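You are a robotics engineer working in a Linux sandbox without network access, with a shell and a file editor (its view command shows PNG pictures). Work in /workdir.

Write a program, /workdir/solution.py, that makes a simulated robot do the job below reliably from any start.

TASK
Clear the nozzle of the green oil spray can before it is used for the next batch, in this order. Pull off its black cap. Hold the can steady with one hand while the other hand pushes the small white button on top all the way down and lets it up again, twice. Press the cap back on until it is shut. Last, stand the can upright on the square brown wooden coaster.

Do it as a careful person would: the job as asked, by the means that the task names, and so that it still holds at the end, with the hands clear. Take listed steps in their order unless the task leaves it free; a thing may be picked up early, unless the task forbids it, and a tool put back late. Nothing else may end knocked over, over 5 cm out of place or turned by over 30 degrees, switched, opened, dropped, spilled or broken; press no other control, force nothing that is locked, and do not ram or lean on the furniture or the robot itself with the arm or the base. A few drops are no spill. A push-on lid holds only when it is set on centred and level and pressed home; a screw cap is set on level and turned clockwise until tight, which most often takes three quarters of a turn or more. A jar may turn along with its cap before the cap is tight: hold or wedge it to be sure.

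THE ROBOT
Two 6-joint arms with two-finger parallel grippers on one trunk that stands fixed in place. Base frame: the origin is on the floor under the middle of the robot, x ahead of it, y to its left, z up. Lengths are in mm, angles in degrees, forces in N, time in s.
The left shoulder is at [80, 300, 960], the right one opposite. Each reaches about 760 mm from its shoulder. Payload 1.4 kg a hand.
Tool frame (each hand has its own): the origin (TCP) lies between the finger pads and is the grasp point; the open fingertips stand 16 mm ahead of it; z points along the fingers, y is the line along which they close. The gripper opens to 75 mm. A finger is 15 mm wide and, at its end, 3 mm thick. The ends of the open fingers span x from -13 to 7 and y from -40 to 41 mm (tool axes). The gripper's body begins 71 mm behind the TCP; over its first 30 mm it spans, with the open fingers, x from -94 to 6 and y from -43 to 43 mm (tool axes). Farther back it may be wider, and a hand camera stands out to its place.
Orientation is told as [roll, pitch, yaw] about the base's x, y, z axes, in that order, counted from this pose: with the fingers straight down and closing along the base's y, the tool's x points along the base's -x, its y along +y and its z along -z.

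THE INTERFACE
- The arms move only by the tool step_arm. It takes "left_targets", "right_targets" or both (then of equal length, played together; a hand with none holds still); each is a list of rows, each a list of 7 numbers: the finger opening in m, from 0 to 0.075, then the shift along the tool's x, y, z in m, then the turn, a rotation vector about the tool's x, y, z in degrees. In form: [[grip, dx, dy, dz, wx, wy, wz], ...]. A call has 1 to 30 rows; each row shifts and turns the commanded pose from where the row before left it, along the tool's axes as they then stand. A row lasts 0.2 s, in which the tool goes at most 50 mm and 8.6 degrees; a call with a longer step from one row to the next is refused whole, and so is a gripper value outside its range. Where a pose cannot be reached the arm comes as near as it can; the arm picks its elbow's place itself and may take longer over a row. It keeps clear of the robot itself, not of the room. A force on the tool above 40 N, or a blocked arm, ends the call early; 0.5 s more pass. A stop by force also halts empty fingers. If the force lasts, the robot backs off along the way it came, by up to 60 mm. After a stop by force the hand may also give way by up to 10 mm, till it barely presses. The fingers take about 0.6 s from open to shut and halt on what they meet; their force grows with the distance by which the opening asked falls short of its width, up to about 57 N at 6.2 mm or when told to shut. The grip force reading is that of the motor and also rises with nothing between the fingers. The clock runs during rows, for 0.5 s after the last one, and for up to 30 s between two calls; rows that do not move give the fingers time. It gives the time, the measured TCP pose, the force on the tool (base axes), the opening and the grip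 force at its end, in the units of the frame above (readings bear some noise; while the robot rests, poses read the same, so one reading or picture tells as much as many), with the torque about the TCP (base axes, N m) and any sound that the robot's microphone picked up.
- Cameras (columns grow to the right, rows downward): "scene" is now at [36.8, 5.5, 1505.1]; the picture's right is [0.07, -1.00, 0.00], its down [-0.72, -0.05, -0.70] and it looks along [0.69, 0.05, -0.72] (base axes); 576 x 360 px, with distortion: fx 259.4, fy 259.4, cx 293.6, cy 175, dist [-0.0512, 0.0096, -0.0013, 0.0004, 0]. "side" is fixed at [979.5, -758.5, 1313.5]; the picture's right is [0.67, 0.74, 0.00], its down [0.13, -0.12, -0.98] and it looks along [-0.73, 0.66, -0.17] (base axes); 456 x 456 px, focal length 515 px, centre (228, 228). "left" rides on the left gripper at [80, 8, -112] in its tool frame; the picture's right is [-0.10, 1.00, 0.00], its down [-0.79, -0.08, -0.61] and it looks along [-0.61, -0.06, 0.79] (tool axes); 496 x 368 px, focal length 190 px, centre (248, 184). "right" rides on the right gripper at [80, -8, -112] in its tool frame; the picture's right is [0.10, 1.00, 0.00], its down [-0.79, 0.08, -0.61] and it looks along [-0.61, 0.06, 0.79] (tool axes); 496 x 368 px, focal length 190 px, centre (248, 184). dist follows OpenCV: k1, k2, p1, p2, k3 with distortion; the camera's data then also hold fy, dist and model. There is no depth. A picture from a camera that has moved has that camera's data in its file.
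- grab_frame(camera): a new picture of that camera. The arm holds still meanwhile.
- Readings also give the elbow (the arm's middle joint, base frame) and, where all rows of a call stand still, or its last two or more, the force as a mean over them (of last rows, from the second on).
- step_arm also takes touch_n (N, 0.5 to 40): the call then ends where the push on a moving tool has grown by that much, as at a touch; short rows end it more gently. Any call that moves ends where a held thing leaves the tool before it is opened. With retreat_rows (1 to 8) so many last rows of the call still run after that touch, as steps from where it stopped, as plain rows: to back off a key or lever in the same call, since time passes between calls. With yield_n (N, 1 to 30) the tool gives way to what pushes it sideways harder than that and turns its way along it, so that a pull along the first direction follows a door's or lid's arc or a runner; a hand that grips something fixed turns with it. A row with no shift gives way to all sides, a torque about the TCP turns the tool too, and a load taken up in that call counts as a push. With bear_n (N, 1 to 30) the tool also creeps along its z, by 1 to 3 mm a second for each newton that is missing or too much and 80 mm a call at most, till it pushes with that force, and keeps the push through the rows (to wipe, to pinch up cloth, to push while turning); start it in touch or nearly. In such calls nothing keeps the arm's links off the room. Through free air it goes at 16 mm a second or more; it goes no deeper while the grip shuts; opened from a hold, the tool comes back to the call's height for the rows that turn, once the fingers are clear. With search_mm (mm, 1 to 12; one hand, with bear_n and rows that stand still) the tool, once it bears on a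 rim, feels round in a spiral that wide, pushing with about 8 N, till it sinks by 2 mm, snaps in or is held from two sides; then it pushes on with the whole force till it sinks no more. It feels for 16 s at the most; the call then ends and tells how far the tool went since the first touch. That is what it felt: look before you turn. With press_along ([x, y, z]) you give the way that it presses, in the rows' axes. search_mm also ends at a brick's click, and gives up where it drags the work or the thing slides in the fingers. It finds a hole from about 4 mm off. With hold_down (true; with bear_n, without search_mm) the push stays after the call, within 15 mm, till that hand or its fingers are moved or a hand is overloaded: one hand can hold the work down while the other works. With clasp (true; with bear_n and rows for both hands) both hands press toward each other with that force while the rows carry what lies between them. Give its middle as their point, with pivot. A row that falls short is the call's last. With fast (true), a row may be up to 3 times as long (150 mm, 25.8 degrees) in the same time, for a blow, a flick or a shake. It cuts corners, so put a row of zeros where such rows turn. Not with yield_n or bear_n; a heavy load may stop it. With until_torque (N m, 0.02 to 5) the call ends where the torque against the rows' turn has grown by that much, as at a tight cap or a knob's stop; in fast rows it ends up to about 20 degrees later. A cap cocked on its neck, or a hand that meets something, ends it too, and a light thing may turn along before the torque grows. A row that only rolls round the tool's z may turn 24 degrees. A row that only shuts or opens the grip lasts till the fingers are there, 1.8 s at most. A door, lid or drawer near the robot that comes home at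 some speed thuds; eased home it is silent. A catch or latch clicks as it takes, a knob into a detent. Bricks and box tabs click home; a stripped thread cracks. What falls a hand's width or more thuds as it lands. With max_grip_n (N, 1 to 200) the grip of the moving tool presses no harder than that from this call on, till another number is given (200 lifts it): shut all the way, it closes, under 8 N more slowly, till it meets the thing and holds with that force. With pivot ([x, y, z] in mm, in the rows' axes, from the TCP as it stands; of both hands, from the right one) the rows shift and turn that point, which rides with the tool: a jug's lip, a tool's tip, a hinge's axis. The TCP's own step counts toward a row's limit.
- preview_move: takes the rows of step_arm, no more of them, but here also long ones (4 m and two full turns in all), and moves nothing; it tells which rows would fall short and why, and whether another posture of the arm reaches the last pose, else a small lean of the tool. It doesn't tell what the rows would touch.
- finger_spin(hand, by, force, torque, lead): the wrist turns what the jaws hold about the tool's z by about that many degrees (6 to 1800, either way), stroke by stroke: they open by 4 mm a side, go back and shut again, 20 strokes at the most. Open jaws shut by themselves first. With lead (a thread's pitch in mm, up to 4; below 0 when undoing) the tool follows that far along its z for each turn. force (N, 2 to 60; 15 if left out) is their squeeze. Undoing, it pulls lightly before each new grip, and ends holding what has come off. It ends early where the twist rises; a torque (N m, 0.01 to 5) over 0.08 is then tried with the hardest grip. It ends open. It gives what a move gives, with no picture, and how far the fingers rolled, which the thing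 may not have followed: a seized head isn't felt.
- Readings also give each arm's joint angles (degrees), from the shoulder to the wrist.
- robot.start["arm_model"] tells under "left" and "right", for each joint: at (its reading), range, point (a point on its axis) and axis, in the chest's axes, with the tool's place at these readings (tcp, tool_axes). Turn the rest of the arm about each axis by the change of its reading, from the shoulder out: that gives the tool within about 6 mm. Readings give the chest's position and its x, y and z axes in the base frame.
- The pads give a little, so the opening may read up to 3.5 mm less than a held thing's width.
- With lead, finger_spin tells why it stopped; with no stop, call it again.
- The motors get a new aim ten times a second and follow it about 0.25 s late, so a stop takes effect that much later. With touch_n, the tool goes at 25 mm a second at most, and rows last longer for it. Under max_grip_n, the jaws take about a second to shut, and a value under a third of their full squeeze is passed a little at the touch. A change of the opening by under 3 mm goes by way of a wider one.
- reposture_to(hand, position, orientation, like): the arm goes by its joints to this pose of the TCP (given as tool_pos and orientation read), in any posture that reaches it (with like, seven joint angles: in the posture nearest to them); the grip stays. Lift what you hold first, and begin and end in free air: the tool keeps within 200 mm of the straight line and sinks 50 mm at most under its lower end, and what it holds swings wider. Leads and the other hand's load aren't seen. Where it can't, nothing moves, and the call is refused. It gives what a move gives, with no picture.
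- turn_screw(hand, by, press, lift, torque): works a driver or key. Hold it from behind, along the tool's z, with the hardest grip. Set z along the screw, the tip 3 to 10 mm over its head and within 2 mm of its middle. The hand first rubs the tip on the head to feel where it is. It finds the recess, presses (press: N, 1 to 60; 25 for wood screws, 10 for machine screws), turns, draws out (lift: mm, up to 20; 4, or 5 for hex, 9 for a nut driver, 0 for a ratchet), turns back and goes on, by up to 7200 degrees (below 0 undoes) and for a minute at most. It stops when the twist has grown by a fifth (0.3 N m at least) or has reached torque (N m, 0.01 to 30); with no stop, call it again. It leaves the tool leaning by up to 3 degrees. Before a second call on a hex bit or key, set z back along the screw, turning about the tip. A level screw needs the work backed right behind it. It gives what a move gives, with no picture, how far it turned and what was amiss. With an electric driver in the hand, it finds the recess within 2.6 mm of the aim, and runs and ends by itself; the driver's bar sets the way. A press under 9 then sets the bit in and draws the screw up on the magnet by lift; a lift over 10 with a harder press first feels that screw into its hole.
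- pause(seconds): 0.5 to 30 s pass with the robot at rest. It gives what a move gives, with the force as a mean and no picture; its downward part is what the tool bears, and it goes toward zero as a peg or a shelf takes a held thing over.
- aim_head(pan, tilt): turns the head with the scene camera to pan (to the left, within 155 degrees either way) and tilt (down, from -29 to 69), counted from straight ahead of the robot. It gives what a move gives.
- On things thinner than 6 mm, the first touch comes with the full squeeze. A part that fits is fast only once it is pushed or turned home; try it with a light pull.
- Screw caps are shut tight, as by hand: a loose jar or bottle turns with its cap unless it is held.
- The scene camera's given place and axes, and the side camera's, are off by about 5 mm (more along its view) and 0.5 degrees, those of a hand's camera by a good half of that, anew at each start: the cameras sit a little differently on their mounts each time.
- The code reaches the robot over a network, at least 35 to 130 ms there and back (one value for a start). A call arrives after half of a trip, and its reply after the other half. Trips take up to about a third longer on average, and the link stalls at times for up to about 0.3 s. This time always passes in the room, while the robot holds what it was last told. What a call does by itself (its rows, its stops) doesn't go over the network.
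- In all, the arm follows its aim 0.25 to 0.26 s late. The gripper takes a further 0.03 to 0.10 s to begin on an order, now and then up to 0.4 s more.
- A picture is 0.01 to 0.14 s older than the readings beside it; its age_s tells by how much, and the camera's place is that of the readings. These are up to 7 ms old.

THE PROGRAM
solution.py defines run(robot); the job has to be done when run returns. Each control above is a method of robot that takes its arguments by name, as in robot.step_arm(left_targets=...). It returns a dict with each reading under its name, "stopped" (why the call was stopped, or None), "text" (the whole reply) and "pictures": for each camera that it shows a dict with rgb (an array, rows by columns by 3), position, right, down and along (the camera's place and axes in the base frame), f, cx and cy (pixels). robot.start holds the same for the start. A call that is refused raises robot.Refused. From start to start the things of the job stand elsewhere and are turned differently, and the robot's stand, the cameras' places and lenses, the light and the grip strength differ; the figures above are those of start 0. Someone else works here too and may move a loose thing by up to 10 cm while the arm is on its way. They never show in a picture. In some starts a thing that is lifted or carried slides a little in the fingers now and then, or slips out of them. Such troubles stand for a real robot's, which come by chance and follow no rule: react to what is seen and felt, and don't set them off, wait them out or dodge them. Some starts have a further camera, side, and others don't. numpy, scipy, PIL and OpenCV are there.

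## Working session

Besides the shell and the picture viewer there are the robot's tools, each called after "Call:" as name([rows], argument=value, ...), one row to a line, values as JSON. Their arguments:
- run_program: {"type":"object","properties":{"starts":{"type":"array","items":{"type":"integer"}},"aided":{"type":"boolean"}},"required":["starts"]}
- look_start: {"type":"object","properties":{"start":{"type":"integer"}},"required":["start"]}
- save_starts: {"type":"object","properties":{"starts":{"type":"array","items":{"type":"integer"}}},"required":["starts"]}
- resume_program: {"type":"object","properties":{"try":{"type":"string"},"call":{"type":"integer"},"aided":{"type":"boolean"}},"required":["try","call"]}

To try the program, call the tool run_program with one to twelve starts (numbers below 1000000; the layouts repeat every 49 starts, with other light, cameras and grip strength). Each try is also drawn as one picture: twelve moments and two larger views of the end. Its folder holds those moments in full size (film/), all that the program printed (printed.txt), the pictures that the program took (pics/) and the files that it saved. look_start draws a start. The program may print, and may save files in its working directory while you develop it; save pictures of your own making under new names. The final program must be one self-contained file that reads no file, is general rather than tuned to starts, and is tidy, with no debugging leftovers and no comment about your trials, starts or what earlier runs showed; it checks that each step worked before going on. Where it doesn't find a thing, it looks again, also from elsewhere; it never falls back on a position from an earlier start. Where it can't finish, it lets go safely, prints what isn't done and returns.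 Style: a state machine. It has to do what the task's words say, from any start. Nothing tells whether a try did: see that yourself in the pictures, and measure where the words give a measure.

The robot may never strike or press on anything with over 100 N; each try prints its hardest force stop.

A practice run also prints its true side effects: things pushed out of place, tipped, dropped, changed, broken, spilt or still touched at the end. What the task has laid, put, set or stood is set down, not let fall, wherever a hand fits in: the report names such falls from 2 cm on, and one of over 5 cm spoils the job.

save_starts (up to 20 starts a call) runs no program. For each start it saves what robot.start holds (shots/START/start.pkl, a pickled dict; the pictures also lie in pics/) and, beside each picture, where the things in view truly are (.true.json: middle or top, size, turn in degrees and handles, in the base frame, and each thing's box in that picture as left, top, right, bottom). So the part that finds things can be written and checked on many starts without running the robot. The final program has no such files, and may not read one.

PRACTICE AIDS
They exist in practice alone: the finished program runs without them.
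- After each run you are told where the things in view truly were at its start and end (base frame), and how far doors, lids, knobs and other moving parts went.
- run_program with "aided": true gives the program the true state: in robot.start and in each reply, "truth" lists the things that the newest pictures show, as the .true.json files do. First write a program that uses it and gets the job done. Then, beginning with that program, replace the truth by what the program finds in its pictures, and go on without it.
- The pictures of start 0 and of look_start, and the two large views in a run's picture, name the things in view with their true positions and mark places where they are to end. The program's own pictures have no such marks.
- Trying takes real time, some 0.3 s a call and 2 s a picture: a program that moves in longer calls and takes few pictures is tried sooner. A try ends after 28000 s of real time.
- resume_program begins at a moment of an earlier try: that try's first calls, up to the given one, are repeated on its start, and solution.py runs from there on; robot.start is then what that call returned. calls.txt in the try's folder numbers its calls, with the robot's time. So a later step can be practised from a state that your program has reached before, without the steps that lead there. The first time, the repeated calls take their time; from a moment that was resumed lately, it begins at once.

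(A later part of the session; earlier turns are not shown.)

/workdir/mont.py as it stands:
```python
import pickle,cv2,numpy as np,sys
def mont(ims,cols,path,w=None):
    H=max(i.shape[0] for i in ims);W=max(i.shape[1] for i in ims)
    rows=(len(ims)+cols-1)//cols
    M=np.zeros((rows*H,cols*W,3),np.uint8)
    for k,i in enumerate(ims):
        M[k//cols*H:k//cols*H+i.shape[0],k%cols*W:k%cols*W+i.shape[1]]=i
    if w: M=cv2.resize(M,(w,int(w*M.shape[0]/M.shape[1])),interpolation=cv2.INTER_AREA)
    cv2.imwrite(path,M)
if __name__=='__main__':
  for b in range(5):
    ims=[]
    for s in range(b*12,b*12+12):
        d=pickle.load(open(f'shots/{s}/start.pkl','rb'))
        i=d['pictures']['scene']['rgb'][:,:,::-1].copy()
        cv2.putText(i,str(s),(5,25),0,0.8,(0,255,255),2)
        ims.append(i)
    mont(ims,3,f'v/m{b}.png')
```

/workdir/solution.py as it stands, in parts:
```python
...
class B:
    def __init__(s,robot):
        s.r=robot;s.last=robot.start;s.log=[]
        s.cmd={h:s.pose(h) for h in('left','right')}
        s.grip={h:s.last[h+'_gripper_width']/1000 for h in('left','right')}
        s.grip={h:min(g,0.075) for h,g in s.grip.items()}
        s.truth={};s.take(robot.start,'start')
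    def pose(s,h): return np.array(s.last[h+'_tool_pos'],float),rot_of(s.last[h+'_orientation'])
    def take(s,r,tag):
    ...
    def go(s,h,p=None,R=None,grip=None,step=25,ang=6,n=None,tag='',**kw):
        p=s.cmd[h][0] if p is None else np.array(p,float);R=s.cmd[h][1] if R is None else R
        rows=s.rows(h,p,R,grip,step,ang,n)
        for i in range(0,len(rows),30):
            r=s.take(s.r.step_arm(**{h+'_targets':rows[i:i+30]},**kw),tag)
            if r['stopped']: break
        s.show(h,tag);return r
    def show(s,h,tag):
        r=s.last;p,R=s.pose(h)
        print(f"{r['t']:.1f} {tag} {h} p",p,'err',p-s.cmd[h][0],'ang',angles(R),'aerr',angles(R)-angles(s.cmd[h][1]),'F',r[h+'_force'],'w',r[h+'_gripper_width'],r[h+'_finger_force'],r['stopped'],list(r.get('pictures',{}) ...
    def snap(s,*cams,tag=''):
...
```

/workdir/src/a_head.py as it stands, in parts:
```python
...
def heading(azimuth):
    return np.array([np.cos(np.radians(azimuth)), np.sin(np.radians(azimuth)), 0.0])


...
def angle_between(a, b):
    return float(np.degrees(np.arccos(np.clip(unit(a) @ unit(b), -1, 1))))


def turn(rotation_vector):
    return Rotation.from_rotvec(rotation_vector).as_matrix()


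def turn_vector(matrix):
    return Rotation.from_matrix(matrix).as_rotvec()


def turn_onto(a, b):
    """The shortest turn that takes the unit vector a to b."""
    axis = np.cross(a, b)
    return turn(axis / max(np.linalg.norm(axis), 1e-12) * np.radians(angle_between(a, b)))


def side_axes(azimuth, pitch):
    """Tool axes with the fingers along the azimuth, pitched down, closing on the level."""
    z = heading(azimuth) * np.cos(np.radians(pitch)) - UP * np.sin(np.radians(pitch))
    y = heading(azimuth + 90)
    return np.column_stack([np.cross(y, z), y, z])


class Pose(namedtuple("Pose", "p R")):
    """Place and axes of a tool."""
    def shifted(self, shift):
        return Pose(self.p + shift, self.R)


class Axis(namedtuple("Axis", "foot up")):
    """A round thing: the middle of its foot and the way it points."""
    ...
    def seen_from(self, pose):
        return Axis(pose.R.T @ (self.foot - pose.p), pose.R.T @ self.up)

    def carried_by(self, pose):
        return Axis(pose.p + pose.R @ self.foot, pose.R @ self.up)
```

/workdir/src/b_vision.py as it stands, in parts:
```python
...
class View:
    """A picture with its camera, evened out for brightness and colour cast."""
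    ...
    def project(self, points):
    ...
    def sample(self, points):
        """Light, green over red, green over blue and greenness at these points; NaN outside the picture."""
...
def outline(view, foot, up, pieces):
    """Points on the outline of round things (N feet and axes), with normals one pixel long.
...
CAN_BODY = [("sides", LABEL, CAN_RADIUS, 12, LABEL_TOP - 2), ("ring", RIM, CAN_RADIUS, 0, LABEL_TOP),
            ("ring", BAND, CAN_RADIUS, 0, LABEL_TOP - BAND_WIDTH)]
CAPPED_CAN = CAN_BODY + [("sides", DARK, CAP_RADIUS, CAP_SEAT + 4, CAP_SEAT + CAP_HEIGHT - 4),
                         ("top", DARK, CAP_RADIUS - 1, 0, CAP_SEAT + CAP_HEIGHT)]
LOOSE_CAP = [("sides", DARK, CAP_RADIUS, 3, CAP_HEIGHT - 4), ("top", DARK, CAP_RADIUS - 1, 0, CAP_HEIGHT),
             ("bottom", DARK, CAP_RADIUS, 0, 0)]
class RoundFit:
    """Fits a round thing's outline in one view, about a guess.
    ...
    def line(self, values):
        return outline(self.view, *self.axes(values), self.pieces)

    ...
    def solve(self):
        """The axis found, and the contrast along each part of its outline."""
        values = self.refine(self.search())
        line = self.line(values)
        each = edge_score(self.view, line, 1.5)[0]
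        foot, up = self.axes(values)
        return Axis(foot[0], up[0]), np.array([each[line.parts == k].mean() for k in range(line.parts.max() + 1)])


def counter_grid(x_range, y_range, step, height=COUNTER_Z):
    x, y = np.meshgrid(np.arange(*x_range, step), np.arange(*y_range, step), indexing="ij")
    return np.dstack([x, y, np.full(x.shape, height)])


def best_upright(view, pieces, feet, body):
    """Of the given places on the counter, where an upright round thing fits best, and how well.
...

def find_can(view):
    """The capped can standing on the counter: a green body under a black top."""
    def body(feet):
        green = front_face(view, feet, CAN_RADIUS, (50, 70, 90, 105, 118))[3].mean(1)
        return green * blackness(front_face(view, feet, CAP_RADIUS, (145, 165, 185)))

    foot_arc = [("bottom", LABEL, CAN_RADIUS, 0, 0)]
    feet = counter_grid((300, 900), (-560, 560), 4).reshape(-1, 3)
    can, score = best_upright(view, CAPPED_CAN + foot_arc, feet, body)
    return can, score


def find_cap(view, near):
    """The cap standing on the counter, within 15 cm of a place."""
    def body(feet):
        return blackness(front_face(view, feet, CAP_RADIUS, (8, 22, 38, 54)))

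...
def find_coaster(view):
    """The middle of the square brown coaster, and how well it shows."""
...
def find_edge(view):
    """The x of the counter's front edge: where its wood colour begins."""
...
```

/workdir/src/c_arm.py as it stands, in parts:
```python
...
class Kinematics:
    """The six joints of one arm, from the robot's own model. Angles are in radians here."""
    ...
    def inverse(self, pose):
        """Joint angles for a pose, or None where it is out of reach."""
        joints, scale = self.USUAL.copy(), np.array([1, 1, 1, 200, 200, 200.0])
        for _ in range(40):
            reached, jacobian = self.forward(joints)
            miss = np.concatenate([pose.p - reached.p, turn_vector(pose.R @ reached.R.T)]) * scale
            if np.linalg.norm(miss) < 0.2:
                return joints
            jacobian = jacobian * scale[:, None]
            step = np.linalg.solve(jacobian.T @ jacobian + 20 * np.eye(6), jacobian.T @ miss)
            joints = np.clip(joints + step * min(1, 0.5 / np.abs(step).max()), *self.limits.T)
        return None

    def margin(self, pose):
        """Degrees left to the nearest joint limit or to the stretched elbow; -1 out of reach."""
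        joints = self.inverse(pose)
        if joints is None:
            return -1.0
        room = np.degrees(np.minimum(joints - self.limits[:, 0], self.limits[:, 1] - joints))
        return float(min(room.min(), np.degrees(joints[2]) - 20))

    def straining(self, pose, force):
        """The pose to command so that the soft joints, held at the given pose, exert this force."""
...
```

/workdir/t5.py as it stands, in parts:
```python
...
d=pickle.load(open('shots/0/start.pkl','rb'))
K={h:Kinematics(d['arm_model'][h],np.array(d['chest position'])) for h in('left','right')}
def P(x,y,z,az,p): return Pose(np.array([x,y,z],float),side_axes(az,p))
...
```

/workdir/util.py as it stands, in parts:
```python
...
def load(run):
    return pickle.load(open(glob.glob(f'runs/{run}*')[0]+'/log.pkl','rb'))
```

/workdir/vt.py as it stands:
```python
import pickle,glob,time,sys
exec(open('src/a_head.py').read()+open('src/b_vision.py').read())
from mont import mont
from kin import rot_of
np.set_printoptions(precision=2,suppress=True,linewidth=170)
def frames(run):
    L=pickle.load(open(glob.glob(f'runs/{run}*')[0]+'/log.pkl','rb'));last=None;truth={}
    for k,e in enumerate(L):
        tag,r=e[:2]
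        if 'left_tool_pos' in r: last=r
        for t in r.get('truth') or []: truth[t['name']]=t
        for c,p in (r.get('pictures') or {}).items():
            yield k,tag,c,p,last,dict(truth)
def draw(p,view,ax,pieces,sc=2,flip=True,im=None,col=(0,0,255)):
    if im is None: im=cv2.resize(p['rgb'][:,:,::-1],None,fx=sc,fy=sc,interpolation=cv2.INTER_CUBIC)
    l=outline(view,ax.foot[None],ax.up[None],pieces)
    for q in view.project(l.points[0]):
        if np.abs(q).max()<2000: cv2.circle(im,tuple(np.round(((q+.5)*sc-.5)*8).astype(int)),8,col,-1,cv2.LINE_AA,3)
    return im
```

```bash
cd /workdir; cat >> src/c_arm.py <<'E'

FAST, STEADY, SLOW = 28.0, 12.0, 6.0  # mm a row
OPEN = 75.0


class Setback(Exception):
    """A step did not work out."""


class Hand:
    """Moves one tool to where it is to be read, allowing for the give of its joints."""

    def __init__(self, body, name):
        self.body, self.name = body, name
        start = body.robot.start
        self.arm = Kinematics(start["arm_model"][name], np.array(start["chest position"]))
        self.grip = OPEN
        self.sync()

    @property
    def pose(self):
        reading = self.body.reading
        R = Rotation.from_euler("xyz", reading[self.name + "_orientation"], degrees=True).as_matrix()
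        return Pose(np.array(reading[self.name + "_tool_pos"], float), R * [-1, 1, -1])

    @property
    def width(self):
        return self.body.reading[self.name + "_gripper_width"]

    @property
    def holding(self):
        return self.grip == 0 and 48 < self.width < 62

    def sync(self):
        """Takes the measured pose as the commanded one, as the robot does after a stop."""
        self.aim = self.command = self.pose
        self.trim, self.force = np.zeros(6), np.zeros(3)

    def rows_to(self, pose):
        shift, spin = pose.p - self.command.p, turn_vector(self.command.R.T @ pose.R)
        count = int(max(np.linalg.norm(shift) / 48, np.linalg.norm(np.degrees(spin)) / 8.3)) + 1
        rows = [[self.grip / 1000, *((self.command.R @ turn(spin * k / count)).T @ shift / count / 1000),
                 *(np.degrees(spin) / count)] for k in range(count)]
        self.command = pose
        return rows

    def play(self, rows):
        for first in range(0, len(rows), 30):
            reply = self.body.step(self.name, rows[first:first + 30])
            if reply["stopped"] or "out of reach" in reply["text"]:
                self.sync()
                raise Setback(f"the {self.name} arm was stopped: {reply['stopped'] or 'out of reach'}")

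    def move(self, target=None, speed=FAST, force=None, trim=None, rest=0):
        """Goes straight to the target and changes to the force given, starting and ending gently."""
        target = self.aim if target is None else target
        force = self.force if force is None else force
        trim = self.trim if trim is None else trim
        shift, spin = target.p - self.aim.p, turn_vector(target.R @ self.aim.R.T)
        count = 1 + int(max(np.linalg.norm(shift + trim[:3] - self.trim[:3]) / speed,
                            np.linalg.norm(np.degrees(spin)) / (2 + speed / 9),
                            np.linalg.norm(force - self.force) / 1.5))
        rows = []
        for share in (1 - np.cos(np.linspace(0, np.pi, count + 1)[1:])) / 2:
            offset = self.trim + share * (trim - self.trim)
            pose = Pose(self.aim.p + share * shift + offset[:3], turn(offset[3:]) @ turn(share * spin) @ self.aim.R)
            rows += self.rows_to(self.arm.straining(pose, self.force + share * (force - self.force)))
        self.aim, self.force, self.trim = target, force, trim
        self.play(rows + self.rows_to(self.command) * rest)

    def reach(self, target, speed=FAST, force=None, within=1.5):
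        """Moves, and then works off what the readings show to be missing."""
        far = np.linalg.norm(target.p - self.aim.p) > 150
        self.move(target, speed, force, trim=self.trim / 2 if far else None)
        for _ in range(3):
            miss = np.concatenate([target.p - self.pose.p, turn_vector(target.R @ self.pose.R.T)])
            if np.linalg.norm(miss[:3]) < within and np.linalg.norm(np.degrees(miss[3:])) < within * 0.7:
                return
            if np.linalg.norm(self.trim[:3] + miss[:3]) > 35:
                raise Setback(f"the {self.name} hand is held up")
            self.move(speed=SLOW, trim=self.trim + 0.9 * miss)

    def relax(self):
        """Stops pushing, and stays where it is."""
        self.move(self.pose, STEADY, force=np.zeros(3))

    def set_grip(self, opening):
        self.grip = opening
        self.play(self.rows_to(self.command) * 2)

    def back_off(self, distance):
        self.move(self.aim.shifted(-distance * self.aim.R[:, 2]), STEADY)

    def look(self):
        return self.body.look(self.name)


class Body:
    """The robot's two hands, its cameras and its microphone."""

    def __init__(self, robot):
        self.robot, self.reading = robot, robot.start
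        self.sounds = ""
        self.left, self.right = Hand(self, "left"), Hand(self, "right")

    def step(self, name, rows):
        self.reading = self.robot.step_arm(**{name + "_targets": [[float(v) for v in row] for row in rows]})
        self.sounds += "".join(line for line in self.reading["text"].splitlines() if "heard" in line)
        return self.reading

    def listen(self):
        """What has been heard since the last time of asking."""
        sounds, self.sounds = self.sounds, ""
        return sounds

    def look(self, camera):
        return View(self.robot.grab_frame(camera=camera)["pictures"][camera])

    def look_around(self):
        """Views of the counter from the head, turned another way for each."""
        for pan, tilt in ((-3, 47), (-18, 42), (15, 52)):
            if np.abs(np.subtract(self.reading["head pan, tilt"], (pan, tilt))).max() > 2:
                self.reading = self.robot.aim_head(pan=pan, tilt=tilt)
            yield self.look("scene")

E
cat > src/d_job.py <<'E'

# ---------------------------------------------------------------- the job

# How a hand takes a thing: the tool point's height on its axis, how far short of the axis, the pitch.
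Grasp = namedtuple("Grasp", "height short pitch")
CAN_GRASP = Grasp(107.0, 5.0, 6.0)
CAP_GRASP = Grasp(44.0, 3.0, 30.0)
CAP_ON_CAN_GRASP = CAP_GRASP._replace(height=CAP_SEAT + CAP_GRASP.height)
OVER_BUTTON = Grasp(BUTTON_TOP + 7.0, 0.0, 12.0)

# The hands work face to face at a spot near the counter's edge, where both are at their stiffest.
HOLD_AZIMUTH, WORK_AZIMUTH, PARK_AZIMUTH = 90.0, -66.0, -45.0
CAN_WEIGHT = 2.3
CARRY_HEIGHT = 22.0
NO_FORCE = np.zeros(3)


def grasp_pose(thing, grasp, azimuth, standoff=0.0):
    level = turn_onto(UP, thing.up)
    R = level @ side_axes(azimuth, grasp.pitch)
    return Pose(thing.at(grasp.height) - grasp.short * level @ heading(azimuth) - standoff * R[:, 2], R)


def swung(pose, about, to, angle):
    """The pose, turned about the upright through one point and moved with it to another."""
    spin = turn(np.radians(angle) * UP)
    return Pose(to + spin @ (pose.p - about), spin @ pose.R)


class Job:
    """The state machine. Each state does one step, checks it, and names the next state."""

    def __init__(self, robot):
        self.body = Body(robot)
        self.left, self.right = self.body.left, self.body.right
        self.can = self.coaster = self.spot = self.cap = None
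        self.can_for_left = self.cap_in_hand = None
        self.presses = 0

    # -- things that several states do

    def go_home(self, hand):
        """Takes the hand back to beside its shoulder, clear of the work and of the head's view."""
        place = np.array([335.0, 1.1 * hand.arm.base[1], 1110.0])
        if hand.pose.p[2] < 1015:
            hand.move(Pose(np.append(hand.aim.p[:2], 1025.0), hand.aim.R))
        hand.move(Pose(place, side_axes(hand.arm.radial(place), 15)), force=NO_FORCE, trim=np.zeros(6))

    def search(self, name, finder, least):
        for view in self.body.look_around():
            found, score = finder(view)
            if score > least:
                return found
        raise Setback(f"the {name} is not to be seen")

    def sight(self, hand, pieces, guess, height, spread):
        """Where the hand's camera sees a round thing that should be near the guess."""
        thing, score = RoundFit(hand.look(), pieces, guess, height, spread).solve()
        if score < 0.3:
            raise Setback(f"the {hand.name} hand does not see what it is after")
        return thing

    def close_in(self, hand, pieces, thing, grasp, azimuth, standoffs, raised=0.0):
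        """Steers the hand up to a thing by its own camera; gives the thing as last seen."""
        spread = (14.0, 7.0, 3.5)
        hand.reach(grasp_pose(thing, grasp, azimuth, standoffs[0]).shifted((raised + 8) * UP), within=4)
        for standoff in standoffs[1:]:
            thing = self.sight(hand, pieces, thing, grasp.height, spread)
            spread = (7.0, 4.0, 2.5)
            target = grasp_pose(thing, grasp, azimuth, standoff).shifted(raised * UP)
            aside = (target.p - hand.pose.p) - hand.pose.R[:, 2] * ((target.p - hand.pose.p) @ hand.pose.R[:, 2])
            if np.linalg.norm(aside) > 10:
                hand.move(Pose(hand.pose.p + aside, target.R), STEADY)
            hand.reach(target, STEADY)
        for _ in range(3):
            thing = self.sight(hand, pieces, thing, grasp.height, (5.0, 3.0, 2.0))
            target = grasp_pose(thing, grasp, azimuth, standoffs[-1]).shifted(raised * UP)
            if np.linalg.norm(target.p - hand.pose.p) < 3 and angle_between(target.R[:, 1], hand.pose.R[:, 1]) < 2:
                break
            hand.reach(target, SLOW)
        return thing

    def take(self, hand, pieces, thing, grasp, azimuth, standoffs=(75, 30, 0)):
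        thing = self.close_in(hand, pieces, thing, grasp, azimuth, standoffs)
        hand.set_grip(0)
        if not hand.holding:
            raise Setback(f"the {hand.name} hand closed to {hand.width:.0f} mm")
        return thing

    def set_down(self, hand, pose):
        """Lowers what the hand holds till the counter bears it, and lets go."""
        hand.reach(pose.shifted(8 * UP), SLOW, within=2.5)
        hand.move(pose.shifted(-4 * UP), SLOW / 2)
        hand.move(force=-1.0 * UP, rest=1)
        hand.relax()
        hand.set_grip(OPEN)

    def can_azimuth(self, hand, can, wish):
        """The azimuth nearest to the wish, up to 20 degrees off the radial, and the room that it leaves."""
        radial = hand.arm.radial(can.foot)
        for lean in (20, 10, 0):
            azimuth = np.clip(np.clip(wish, radial - lean, radial + lean), -62, 62)
            room = hand.arm.margin(grasp_pose(can, CAN_GRASP, azimuth).shifted(CARRY_HEIGHT * UP))
            if room > 20:
                break
        return float(azimuth), room

    def lift_can(self, hand, azimuth):
        """Lifts the can off its stand; gives the pose at which it stood."""
        self.take(hand, CAPPED_CAN, self.can, CAN_GRASP, azimuth)
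        standing = hand.pose
        height = COUNTER_Z + CARRY_HEIGHT - min(self.can.foot[2], COUNTER_Z + 4)
        hand.reach(standing.shifted(height * UP), SLOW, force=CAN_WEIGHT * UP, within=3)
        return standing

    def carry_can(self, hand, standing, azimuth, place, end_azimuth):
        """Carries the can low over to a place; gives the pose at which it will stand there."""
        middle = standing.p + CAN_GRASP.short * heading(azimuth)
        end = swung(standing, middle, middle + place - self.can.foot, end_azimuth - azimuth)
        hand.reach(Pose(np.append(end.p[:2], hand.aim.p[2]), end.R), STEADY, within=3)
        return end

    # -- the states

    def get_ready(self):
        self.go_home(self.right)
        self.go_home(self.left)
        return self.survey

    def survey(self):
        for view in self.body.look_around():
            (can, can_score), (coaster, coaster_score) = find_can(view), find_coaster(view)
            edge, edge_score = find_edge(view)
            if can_score > 0.45 and coaster_score > 0.15 and edge_score > 0.1:
                break
        else:
            raise Setback("the can or the coaster is not to be seen")
        self.can, self.coaster = can, coaster
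        spots = [np.array([edge + 65, y, COUNTER_Z]) for y in (100, 120, 140, 160, 180)]
        self.spot = next((spot for spot in spots if np.linalg.norm(spot - coaster) > 115), spots[-1])
        return self.hold_can if np.linalg.norm(can.foot - self.spot) < 20 else self.bring_can

    def bring_can(self):
        hand, end_azimuth = self.right, HOLD_AZIMUTH - 10
        azimuth, room = self.can_azimuth(hand, self.can, HOLD_AZIMUTH)
        if room < 10 and self.can.foot[1] > 0:
            hand, end_azimuth = self.left, self.left.arm.radial(self.spot)
            azimuth, room = self.can_azimuth(hand, self.can, end_azimuth)
        standing = self.lift_can(hand, azimuth)
        self.set_down(hand, self.carry_can(hand, standing, azimuth, self.spot, end_azimuth))
        hand.back_off(60)
        if hand is self.left:
            self.go_home(hand)
        self.can = Axis(self.spot, UP)
        return self.hold_can

    def hold_can(self):
        can = self.take(self.right, CAPPED_CAN, self.can, CAN_GRASP, HOLD_AZIMUTH)
        self.can_for_left = Axis(np.append(can.at(CAN_GRASP.height)[:2], COUNTER_Z), UP)
        return self.pull_cap

    def pull_cap(self):
        left, right = self.left, self.right
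        can = self.take(left, CAPPED_CAN, self.can_for_left, CAP_ON_CAN_GRASP, WORK_AZIMUTH)
        self.can_for_left, seated = can, left.pose
        self.cap_in_hand = Axis(can.at(CAP_SEAT), can.up).seen_from(seated)
        right.move(force=-8 * UP)
        self.body.listen()
        for pull in (6, 8, 9.5, 11, 13, 16, 20):
            left.move(force=pull * UP)
            if left.pose.p[2] > seated.p[2] + 25:
                break
        popped = "pop" in self.body.listen()
        left.move(seated.shifted(48 * UP if popped else 0), STEADY, force=NO_FORCE)
        right.move(force=NO_FORCE)
        if not (popped and left.holding):
            raise Setback("the cap did not come off")
        return self.park_cap

    def park_cap(self):
        left = self.left
        place = self.spot + [5, 150, 0]
        foot = self.cap_in_hand.carried_by(left.aim).foot
        parked = swung(left.aim, foot, place, PARK_AZIMUTH - WORK_AZIMUTH)
        left.move(left.aim.shifted(-85 * heading(WORK_AZIMUTH)), STEADY)
        left.move(parked.shifted(25 * UP), STEADY)
        self.set_down(left, parked)
        left.back_off(70)
        self.cap = self.sight(left, LOOSE_CAP, self.cap_in_hand.carried_by(parked), CAP_GRASP.height, (10, 5, 3))
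        self.go_home(left)
        left.set_grip(0)
        return self.press_button

    def press_button(self):
        left = self.left
        self.can_for_left = self.close_in(left, CAN_BODY, self.can_for_left, OVER_BUTTON, WORK_AZIMUTH - 4,
                                          (60, 0), raised=14)
        above = left.aim
        while self.presses < 2:
            left.move(above.shifted(-14 * UP), SLOW)
            self.body.listen()
            left.move(force=-20 * UP, rest=2)
            clicked = "click" in self.body.listen()
            left.move(force=NO_FORCE)
            left.reach(above, SLOW)
            if not clicked:
                raise Setback("the button did not click")
            self.presses += 1
        left.back_off(70)
        self.go_home(left)
        left.set_grip(OPEN)
        return self.fetch_cap

    def fetch_cap(self):
        cap = self.search("cap", lambda view: find_cap(view, self.cap.foot), 0.4)
        cap = self.take(self.left, LOOSE_CAP, cap, CAP_GRASP, PARK_AZIMUTH)
        self.cap_in_hand = cap.seen_from(self.left.pose)
        return self.shut_cap

    def over_can(self, gap, standoff=0.0):
        """The pose at which the held cap is in line with the can, this far above its seat."""
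        can, cap = self.can_for_left, self.cap_in_hand
        R = grasp_pose(can, CAP_GRASP, WORK_AZIMUTH).R
        R = turn_onto(R @ cap.up, can.up) @ R
        return Pose(can.at(CAP_SEAT + gap) - R @ cap.foot - standoff * heading(WORK_AZIMUTH), R)

    def shut_cap(self):
        left = self.left
        left.move(left.aim.shifted(60 * UP), STEADY)
        left.reach(self.over_can(30, 85), STEADY, within=4)
        guess = self.cap_in_hand.carried_by(left.pose)
        self.cap_in_hand = self.sight(left, LOOSE_CAP, guess, CAP_GRASP.height, (3, 3, 2)).seen_from(left.pose)
        left.move(self.over_can(44, 60), STEADY)
        for gap in (44, 22):
            left.reach(self.over_can(gap), STEADY)
            self.can_for_left = self.sight(left, CAN_BODY, self.can_for_left, LABEL_TOP, (5, 4, 2))
        left.reach(self.over_can(16), SLOW)
        left.move(self.over_can(0), SLOW / 2)
        self.body.listen()
        left.move(force=-20 * self.can_for_left.up, rest=2)
        snapped = "snap" in self.body.listen()
        left.move(force=NO_FORCE)
        left.relax()
        if not snapped:
            raise Setback("the cap did not snap shut")
        left.set_grip(OPEN)
        left.back_off(70)
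        self.sight(left, CAPPED_CAN, self.can_for_left, LABEL_TOP, (5, 4, 2))
        self.go_home(left)
        return self.let_go

    def let_go(self):
        self.right.relax()
        self.right.set_grip(OPEN)
        self.right.back_off(70)
        self.go_home(self.right)
        return self.inspect

    def inspect(self):
        for view in self.body.look_around():
            (can, can_score), (coaster, coaster_score) = find_can(view), find_coaster(view)
            if can_score > 0.45 and coaster_score > 0.12:
                break
        else:
            raise Setback("the can or the coaster is not to be seen")
        if np.linalg.norm(can.foot - coaster) < 55:
            can, _ = find_can(view, COUNTER_Z + COASTER_HEIGHT)
        self.can, self.coaster = can, coaster
        return None if np.linalg.norm((can.foot - coaster)[:2]) < 10 else self.stand_can

    def stand_can(self):
        hand = self.right
        end_azimuth, _ = self.can_azimuth(hand, Axis(self.coaster, UP), hand.arm.radial(self.can.foot))
        azimuth, _ = self.can_azimuth(hand, self.can, end_azimuth)
        standing = self.lift_can(hand, azimuth)
        end = self.carry_can(hand, standing, azimuth, self.coaster + COASTER_HEIGHT * UP, end_azimuth)
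        self.set_down(hand, end)
        hand.back_off(70)
        self.go_home(hand)
        return self.inspect

    def run(self):
        state = self.get_ready
        try:
            for _ in range(30):
                state = state()
                if state is None:
                    print("Done.")
                    return
        except Setback as setback:
            print("Not done:", setback)


def run(robot):
    Job(robot).run()
E
cat > src/z_dev.py <<'E'


# ---- development logging
import pickle as _pk, re as _re, traceback as _tb
np.set_printoptions(precision=1, suppress=True, linewidth=200)
_LOG = []
_T = {}
class _Spy:
    def __init__(s, r):
        s._r = r; s.start = r.start; s.Refused = r.Refused; s.last = r.start; s.n = 0; s.pic = None
    def __getattr__(s, name):
        def call(**kw):
            r = getattr(s._r, name)(**kw); s.n += 1
            if 'left_tool_pos' in r: s.last = r
            for t in r.get('truth') or []: _T[t['name']] = t
            for c, p in (r.get('pictures') or {}).items(): s.pic = (c, p)
            n = [l for l in r['text'].split('\n') if not l.startswith(('left_', 'right_', 'chest', 'head', 't:', 'left joints', 'right joints')) and l.strip()]
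            if name == 'step_arm' and (n or r['stopped']): print(f'  #{s.n}', r['stopped'], n)
            _LOG.append(('call', s.n, name, {k: v for k, v in r.items() if k not in ('pictures', 'text', 'arm_model')}, dict(_T)))
            return r
        return call
def _truth():
    return ' '.join(f"{k[-6:]}{[int(v) for v in _T[k]['centre']]}t{_T[k].get('tilt')}" for k in ('oil spray can', 'spray can cap', 'wooden coaster') if k in _T)
_run0 = run
def run(robot):
    spy = _Spy(robot)
    solve = RoundFit.solve
    def solve2(self):
        a, q = solve(self)
        _LOG.append(('fit', spy.n, spy.pic, dict(pieces=self.pieces, guess=tuple(self.guess), height=self.height, spread=self.spread, out=tuple(a), q=q, state=st[0], last={k: v for k, v in spy.last.items() if k not in ('pictures', 'text', 'arm_model')}), dict(_T)))
        print(f'  #{spy.n} fit', spy.pic[0], a.at(self.height), 'd', a.at(self.height) - self.guess.at(self.height), 'lean', np.degrees(a.up[:2]), f'q {q:.2f}')
        return a, q
    RoundFit.solve = solve2
    look = Body.look
    def look2(self, camera):
        v = look(self, camera)
        if camera == 'scene': _LOG.append(('scene', spy.n, spy.pic, dict(state=st[0]), dict(_T)))
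        return v
    Body.look = look2
    move = Hand.move
    def move2(self, *a, **k):
        try: return move(self, *a, **k)
        finally: _LOG.append(('move', spy.n, self.name, dict(aim=tuple(self.aim), pose=tuple(self.pose), force=self.force, trim=self.trim, state=st[0], w=self.width), dict(_T)))
    Hand.move = move2
    st = ['']
    def wrap(name):
        f = getattr(Job, name)
        def g(self, *a, **k):
            st[0] = name
            print(f"#{spy.n} t={spy.last['t']:.0f} {name}", _truth())
            try: return f(self, *a, **k)
            except Setback as e:
                print('  SETBACK', e); raise
        g.__name__ = name
        setattr(Job, name, g)
    src = _STATES
    for name in src: wrap(name)
    try: _run0(spy)
    except Exception: print(_tb.format_exc())
    finally:
        print(f"#{spy.n} t={spy.last['t']:.0f} end", _truth())
        _pk.dump(_LOG, open('log.pkl', 'wb'))
E
cat > build.py <<'E'
import sys,re
parts=''.join(open(f'src/{n}.py').read() for n in('a_head','b_vision','c_arm','d_job'))
if len(sys.argv)>1 and sys.argv[1]=='final': open('solution.py','w').write(parts)
else:
    job=open('src/d_job.py').read();job=job[job.index('# -- the states'):]
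    st=[n for n in re.findall(r'    def (\w+)\(self\):',job) if n!='run']
    open('solution.py','w').write(parts+f'\n_STATES={st}\n'+open('src/z_dev.py').read())
E
python - <<'E'
s=open('/workdir/src/b_vision.py').read()
s=s.replace('''        """The axis found, and the contrast along each part of its outline."""''','''        """The axis found, and how well the picture bears out the part of its outline that is in view."""''')
s=s.replace('''        return Axis(foot[0], up[0]), np.array([each[line.parts == k].mean() for k in range(line.parts.max() + 1)])''','''        in_view = np.isfinite(self.view.sample(line.points)[0, 0])
        return Axis(foot[0], up[0]), float(each.sum() / max(in_view.sum(), 30))''')
s=s.replace('def find_can(view):','def find_can(view, stand=COUNTER_Z):').replace("""    feet = counter_grid((300, 900), (-560, 560), 4).reshape(-1, 3)
    can, score = best_upright(view, CAPPED_CAN + foot_arc, feet, body)
    return can, score""","""    feet = counter_grid((300, 900), (-560, 560), 4, stand).reshape(-1, 3)
    return best_upright(view, CAPPED_CAN + foot_arc, feet, body)""")
open('/workdir/src/b_vision.py','w').write(s)
s=open('/workdir/src/d_job.py').read()
s=s.replace('edge, edge_score = find_edge','edge, rise = find_edge').replace('edge_score > 0.1','rise > 0.1')
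open('/workdir/src/d_job.py','w').write(s)
import pickle
d=pickle.load(open('/workdir/shots/0/start.pkl','rb'));print(list(d))
E
python build.py; python -c "import solution"
```

```text
['stopped', 'text', 't', 'left_tool_pos', 'left_orientation', 'left_force', 'left_wrist_torque', 'left_gripper_width', 'left_finger_force', 'left_joint angles', 'left_elbow', 'right_tool_pos', 'right_orientation', 'right_force', 'right_wrist_torque', 'right_gripper_width', 'right_finger_force', 'right_joint angles', 'right_elbow', 'chest position', 'chest axes', 'head pan, tilt', 'pictures', 'arm_model']
```

Call:
run_program(starts=[0], aided=true)

```text
start 0: the program ran to its end; ended at 300 s after 224 calls; force stops 0; side effects: none; picture: runs/013_start0/film.png
truly, at the start (base frame, mm): oil spray can middle [565.0, -15.0, 1016.0], turned -90.0 degrees; wooden coaster middle [510.0, -204.0, 944.0], turned -46.0 degrees; spray can cap middle [565.0, -15.0, 1104.0], turned -90.0 degrees
truly, at the end (base frame, mm): oil spray can middle [501.0, -192.0, 1025.0], turned -59.0 degrees; wooden coaster middle [511.0, -204.0, 944.0], turned -46.0 degrees; spray can cap middle [501.0, -192.0, 1113.0], turned -59.0 degrees
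truly, parts that move: kitchen scale tare button slides from 0 (shut) to 2 (open) mm: -0 at the start, -0 to -0 on the way, -0 at the end; top drawer slides from 0 (shut) to 615 (open) mm: 0 at the start, 0 to 0 on the way, 0 at the end; spray button slides from 0 (shut) to 3 (open) mm: -0 at the start, -0 to 3 on the way, -0 at the end
click']
  #103 None ['heard: click']
#110 t=150 fetch_cap ay can[422, 98, 1016]t0 an cap[422, 252, 971]t0 oaster[510, -204, 944]t0
  #113 fit left [425.3 244.2 975.7] d [ 2.  -4.8 -8.3] lean [4.3 0. ] q 0.88
  #116 fit left [423.6 246.9 980.6] d [-1.7  2.7  4.8] lean [3.9 0.1] q 0.85
  #118 fit left [422.9 247.2 981.9] d [-0.7  0.3  1.3] lean [3.2 0.8] q 0.84
#119 t=160 shut_cap ay can[422, 98, 1016]t0 an cap[421, 251, 971]t0 oaster[510, -204, 944]t0
  #123 fit left [ 389.4  171.4 1143.8] d [-1.4 -0.6  0.2] lean [ 5.6 -0.1] q 0.66
  #127 fit left [ 415.5   97.4 1071.1] d [-3.9  3.5  1.1] lean [ 3.3 -0.8] q 0.60
  #130 fit left [ 417.2   98.2 1071.2] d [1.7 0.7 0.1] lean [ 3.  -0.2] q 0.64
  #134 None ['heard: snap']
  #139 fit left [ 417.9   98.4 1066.3] d [ 0.7  0.2 -5. ] lean [ 3.3 -1.6] q 0.70
#140 t=193 let_go ay can[421, 99, 1016]t0 an cap[421, 99, 1105]t0 oaster[510, -204, 944]t0
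#144 t=202 inspect ay can[422, 99, 1016]t0 an cap[422, 99, 1104]t0 oaster[510, -204, 944]t0
#145 t=202 stand_can ay can[422, 99, 1016]t0 an cap[422, 99, 1104]t0 oaster[510, -204, 944]t0
  #148 fit right [ 441.   106.3 1048.5] d [20.   8.3  1.5] lean [-5.3  0.1] q 0.69
  #153 fit right [ 436.    99.2 1048.7] d [-5.1 -7.   0.3] lean [-3.2  1.4] q 0.65
  #156 fit right [ 433.9   97.6 1048.4] d [-2.1 -1.6 -0.3] lean [-2.4  1.7] q 0.56
#170 t=238 inspect ay can[519, -203, 1025]t0 an cap[519, -203, 1113]t0 oaster[510, -204, 944]t0
#171 t=238 stand_can ay can[519, -203, 1025]t0 an cap[519, -203, 1113]t0 oaster[510, -204, 944]t0
  #174 fit right [ 524.5 -201.2 1047.4] d [ 6.  -3.2 -8.6] lean [1.  2.9] q 0.68
  #179 fit right [ 525.  -204.7 1049.7] d [ 0.5 -3.5  2.3] lean [0.7 2.4] q 0.71
  #182 fit right [ 525.3 -205.6 1050.2] d [ 0.3 -1.   0.5] lean [2.  2.9] q 0.63
#195 t=268 inspect ay can[507, -215, 1025]t0 an cap[507, -215, 1113]t0 oaster[511, -204, 944]t0
#196 t=268 stand_can ay can[507, -215, 1025]t0 an cap[507, -215, 1113]t0 oaster[511, -204, 944]t0
  #199 fit right [ 514.6 -211.6 1049.1] d [ 8.6 -2.1 -6.9] lean [-0.   2.2] q 0.70
  #203 fit right [ 512.8 -214.7 1049.9] d [-1.8 -3.1  0.8] lean [0.6 2.3] q 0.73
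  #205 fit right [ 512.7 -216.9 1049.9] d [-0.1 -2.2  0. ] lean [1.9 2.8] q 0.64
#219 t=296 inspect ay can[501, -192, 1025]t0 an cap[501, -192, 1113]t0 oaster[511, -204, 944]t0
  SETBACK the can or the coaster is not to be seen
Not done: the can or the coaster is not to be seen
#224 t=300 end ay can[501, -192, 1025]t0 an cap[501, -192, 1113]t0 oaster[511, -204, 944]t0
```

```bash
cd /workdir; head -45 runs/013_start0/printed.txt
```

```text
#0 t=0 get_ready 
#2 t=7 survey ay can[565, -15, 1016]t0 an cap[565, -15, 1104]t0 oaster[510, -204, 944]t0
#4 t=8 bring_can ay can[565, -15, 1016]t0 an cap[565, -15, 1104]t0 oaster[510, -204, 944]t0
  #7 fit right [ 575.4   -8.8 1046.1] d [13.4  4.7 -0.9] lean [-3.7 -0.7] q 0.71
  #13 fit right [ 572.4  -15.5 1044.8] d [-2.9 -6.7 -1.3] lean [-2.1  1. ] q 0.64
  #16 fit right [ 571.9  -17.  1044.9] d [-0.5 -1.5  0.2] lean [-1.6  1.7] q 0.56
#31 t=42 hold_can ay can[422, 99, 1016]t0 an cap[422, 99, 1104]t0 oaster[510, -204, 944]t0
  #34 fit right [ 426.7   93.3 1045.4] d [11.7 -6.7 -1.6] lean [-1.2  0.1] q 0.70
  #40 fit right [ 425.6   95.3 1045.8] d [-1.1  1.9  0.4] lean [-1.5  1.5] q 0.58
  #43 fit right [ 427.4   94.1 1045.2] d [ 1.9 -1.2 -0.6] lean [-1.3  1.4] q 0.54
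  #46 fit right [ 429.2   92.3 1044.6] d [ 1.8 -1.8 -0.6] lean [-1.4  0.7] q 0.52
  #51 fit right [ 428.7   92.2 1045.3] d [-0.5 -0.1  0.7] lean [-1.5  0.9] q 0.51
#52 t=64 pull_cap ay can[423, 99, 1016]t0 an cap[424, 98, 1105]t0 oaster[510, -204, 944]t0
  #54 fit left [ 422.6   92.8 1111.8] d [-6.2  0.6 -5.2] lean [ 4.3 -3.1] q 0.72
  #58 fit left [ 422.6   95.3 1114.9] d [0.  2.5 3.1] lean [ 3.9 -1.9] q 0.68
  #63 fit left [ 423.2   97.1 1116.4] d [0.6 1.9 1.5] lean [ 3.7 -1.6] q 0.67
  #67 None ['heard: pop']
#70 t=88 park_cap ay can[422, 99, 1016]t0 an cap[422, 98, 1157]t0 oaster[510, -204, 944]t0
  #80 fit left [425.4 247.9 977.8] d [ 2.3 -2.  -6. ] lean [3.3 1.2] q 0.84
#83 t=108 press_button ay can[422, 98, 1016]t0 an cap[422, 252, 971]t0 oaster[510, -204, 944]t0
  #85 fit left [ 420.4   98.8 1111.9] d [-2.6  1.5 -1.5] lean [ 4.  -0.2] q 0.61
  #90 fit left [ 421.7   96.8 1114. ] d [ 1.3 -1.9  2.1] lean [4.3 0.6] q 0.62
  #92 fit left [ 422.5   94.3 1114.1] d [ 0.8 -2.5  0.1] lean [4.  0.1] q 0.62
  #95 fit left [ 422.9   93.6 1113.8] d [ 0.4 -0.7 -0.2] lean [ 4.5 -0.4] q 0.63
  #97 None ['heard: click']
  #103 None ['heard: click']
#110 t=150 fetch_cap ay can[422, 98, 1016]t0 an cap[422, 252, 971]t0 oaster[510, -204, 944]t0
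  #113 fit left [425.3 244.2 975.7] d [ 2.  -4.8 -8.3] lean [4.3 0. ] q 0.88
  #116 fit left [423.6 246.9 980.6] d [-1.7  2.7  4.8] lean [3.9 0.1] q 0.85
  #118 fit left [422.9 247.2 981.9] d [-0.7  0.3  1.3] lean [3.2 0.8] q 0.84
#119 t=160 shut_cap ay can[422, 98, 1016]t0 an cap[421, 251, 971]t0 oaster[510, -204, 944]t0
  #123 fit left [ 389.4  171.4 1143.8] d [-1.4 -0.6  0.2] lean [ 5.6 -0.1] q 0.66
  #127 fit left [ 415.5   97.4 1071.1] d [-3.9  3.5  1.1] lean [ 3.3 -0.8] q 0.60
  #130 fit left [ 417.2   98.2 1071.2] d [1.7 0.7 0.1] lean [ 3.  -0.2] q 0.64
  #134 None ['heard: snap']
  #139 fit left [ 417.9   98.4 1066.3] d [ 0.7  0.2 -5. ] lean [ 3.3 -1.6] q 0.70
#140 t=193 let_go ay can[421, 99, 1016]t0 an cap[421, 99, 1105]t0 oaster[510, -204, 944]t0
#144 t=202 inspect ay can[422, 99, 1016]t0 an cap[422, 99, 1104]t0 oaster[510, -204, 944]t0
#145 t=202 stand_can ay can[422, 99, 1016]t0 an cap[422, 99, 1104]t0 oaster[510, -204, 944]t0
  #148 fit right [ 441.   106.3 1048.5] d [20.   8.3  1.5] lean [-5.3  0.1] q 0.69
  #153 fit right [ 436.    99.2 1048.7] d [-5.1 -7.   0.3] lean [-3.2  1.4] q 0.65
  #156 fit right [ 433.9   97.6 1048.4] d [-2.1 -1.6 -0.3] lean [-2.4  1.7] q 0.56
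#170 t=238 inspect ay can[519, -203, 1025]t0 an cap[519, -203, 1113]t0 oaster[510, -204, 944]t0
#171 t=238 stand_can ay can[519, -203, 1025]t0 an cap[519, -203, 1113]t0 oaster[510, -204, 944]t0
  #174 fit right [ 524.5 -201.2 1047.4] d [ 6.  -3.2 -8.6] lean [1.  2.9] q 0.68
```

View /workdir/runs/013_start0/film.png

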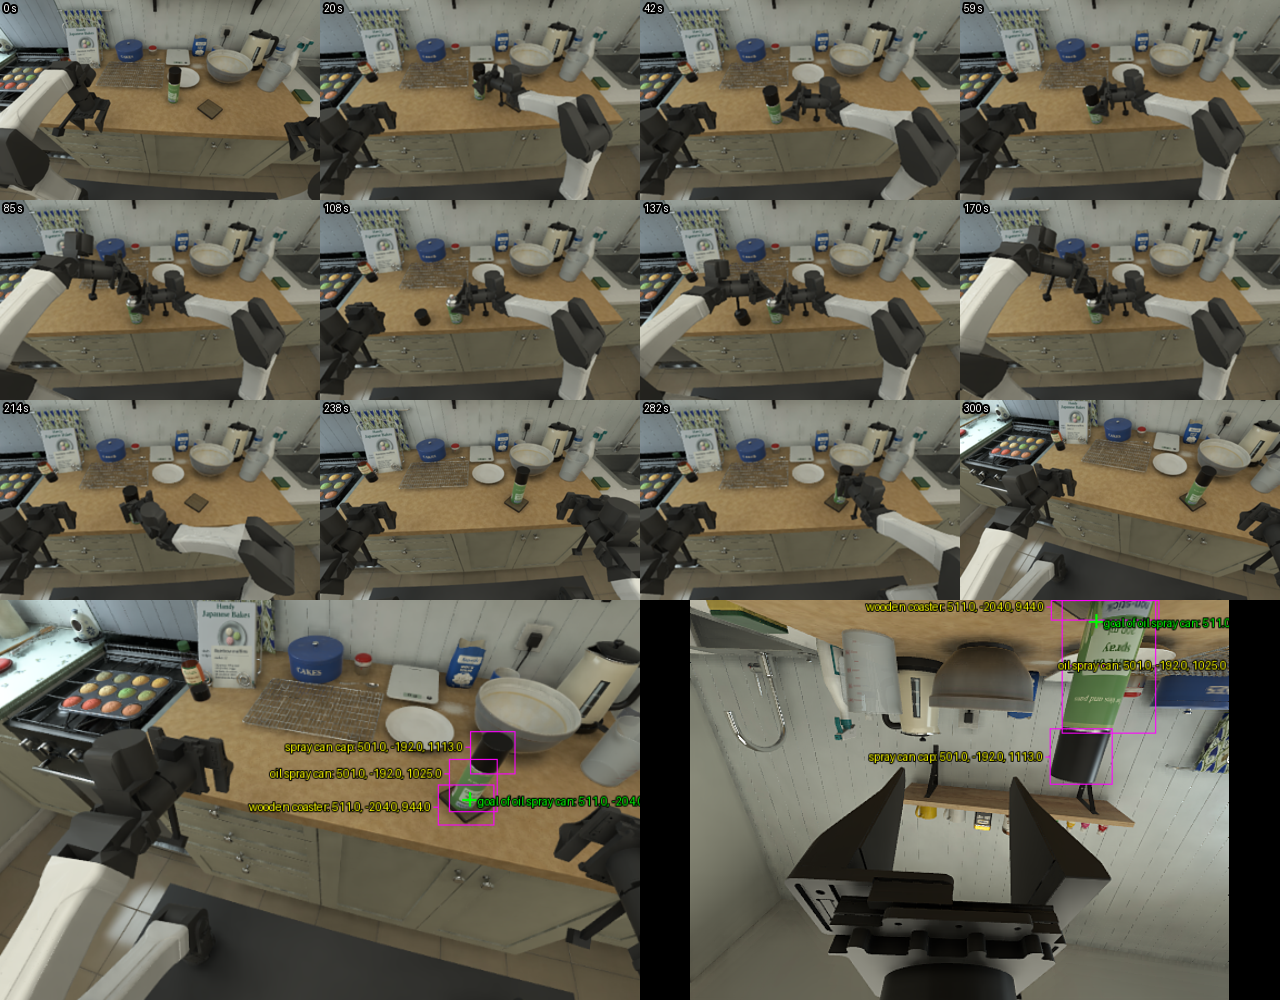

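```bash
cd /workdir; cat >> vt.py <<'E'
def log(run): return pickle.load(open(glob.glob(f'runs/{int(run):03d}_*')[0]+'/log.pkl','rb'))
def crop(p,v,P,r=45,sc=4):
    u=np.round(v.project(np.array(P,float)[None])[0]).astype(int);im=cv2.copyMakeBorder(p['rgb'][:,:,::-1],r,r,r,r,0)
    return cv2.resize(im[u[1]:u[1]+2*r,u[0]:u[0]+2*r],None,fx=sc,fy=sc,interpolation=cv2.INTER_CUBIC)
E
cat > t6.py <<'E'
exec(open('vt.py').read())
import json
ims=[]
for e in log(13):
    if e[0]=='scene':
        p=e[2][1];v=View(p);T=e[4];k=np.array(T['wooden coaster']['centre']);co,q=find_coaster(v);print(e[1],(co-k)[:2],round(q,2))
        if e[1] in(171,196,220): ims.append(crop(p,v,k,35))
for s in (15,7,8,16,34,45,37):
    p=pickle.load(open(f'shots/{s}/start.pkl','rb'))['pictures']['scene'];v=View(p)
    k=[t['centre'] for t in json.load(open(f'shots/{s}/pics/000_scene.true.json'))['things'] if 'coaster' in t['name']][0]
    ims.append(crop(p,v,k,35));co,q=find_coaster(v)
    print(s,q,'face',v.sample(co[None]+[0,0,9])[:3,0],'wood',v.sample(co[None]+[0,90,0])[:3,0])
mont(ims,5,'v/a.png')
E
python t6.py
```

```text
4 [1. 4.] 0.53
111 [-69.5 480.5] 0.21
145 [1.  3.5] 0.51
171 [-6. -4.] 0.25
196 [-13.   17.5] 0.27
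220 [-33.  24.] 0.09
222 [171.  -57.5] 0.11
224 [-35.5 -19.5] 0.12
15 0.17233477532863617 face [ 4.34 -0.06  0.16] wood [ 4.7  -0.14  0.22]
7 0.2635534107685089 face [ 4.41 -0.1   0.2 ] wood [ 4.75 -0.18  0.3 ]
8 0.26972854137420654 face [ 4.39 -0.13  0.23] wood [ 4.81 -0.17  0.31]
16 0.24660097062587738 face [ 4.51 -0.11  0.22] wood [ 4.91 -0.16  0.25]
34 0.26067090034484863 face [ 4.3  -0.12  0.18] wood [ 4.62 -0.18  0.29]
45 0.26045459508895874 face [ 4.48 -0.12  0.2 ] wood [ 4.79 -0.18  0.3 ]
37 0.6194955706596375 face [ 4.26 -0.16  0.28] wood [ 4.68 -0.2   0.3 ]
```

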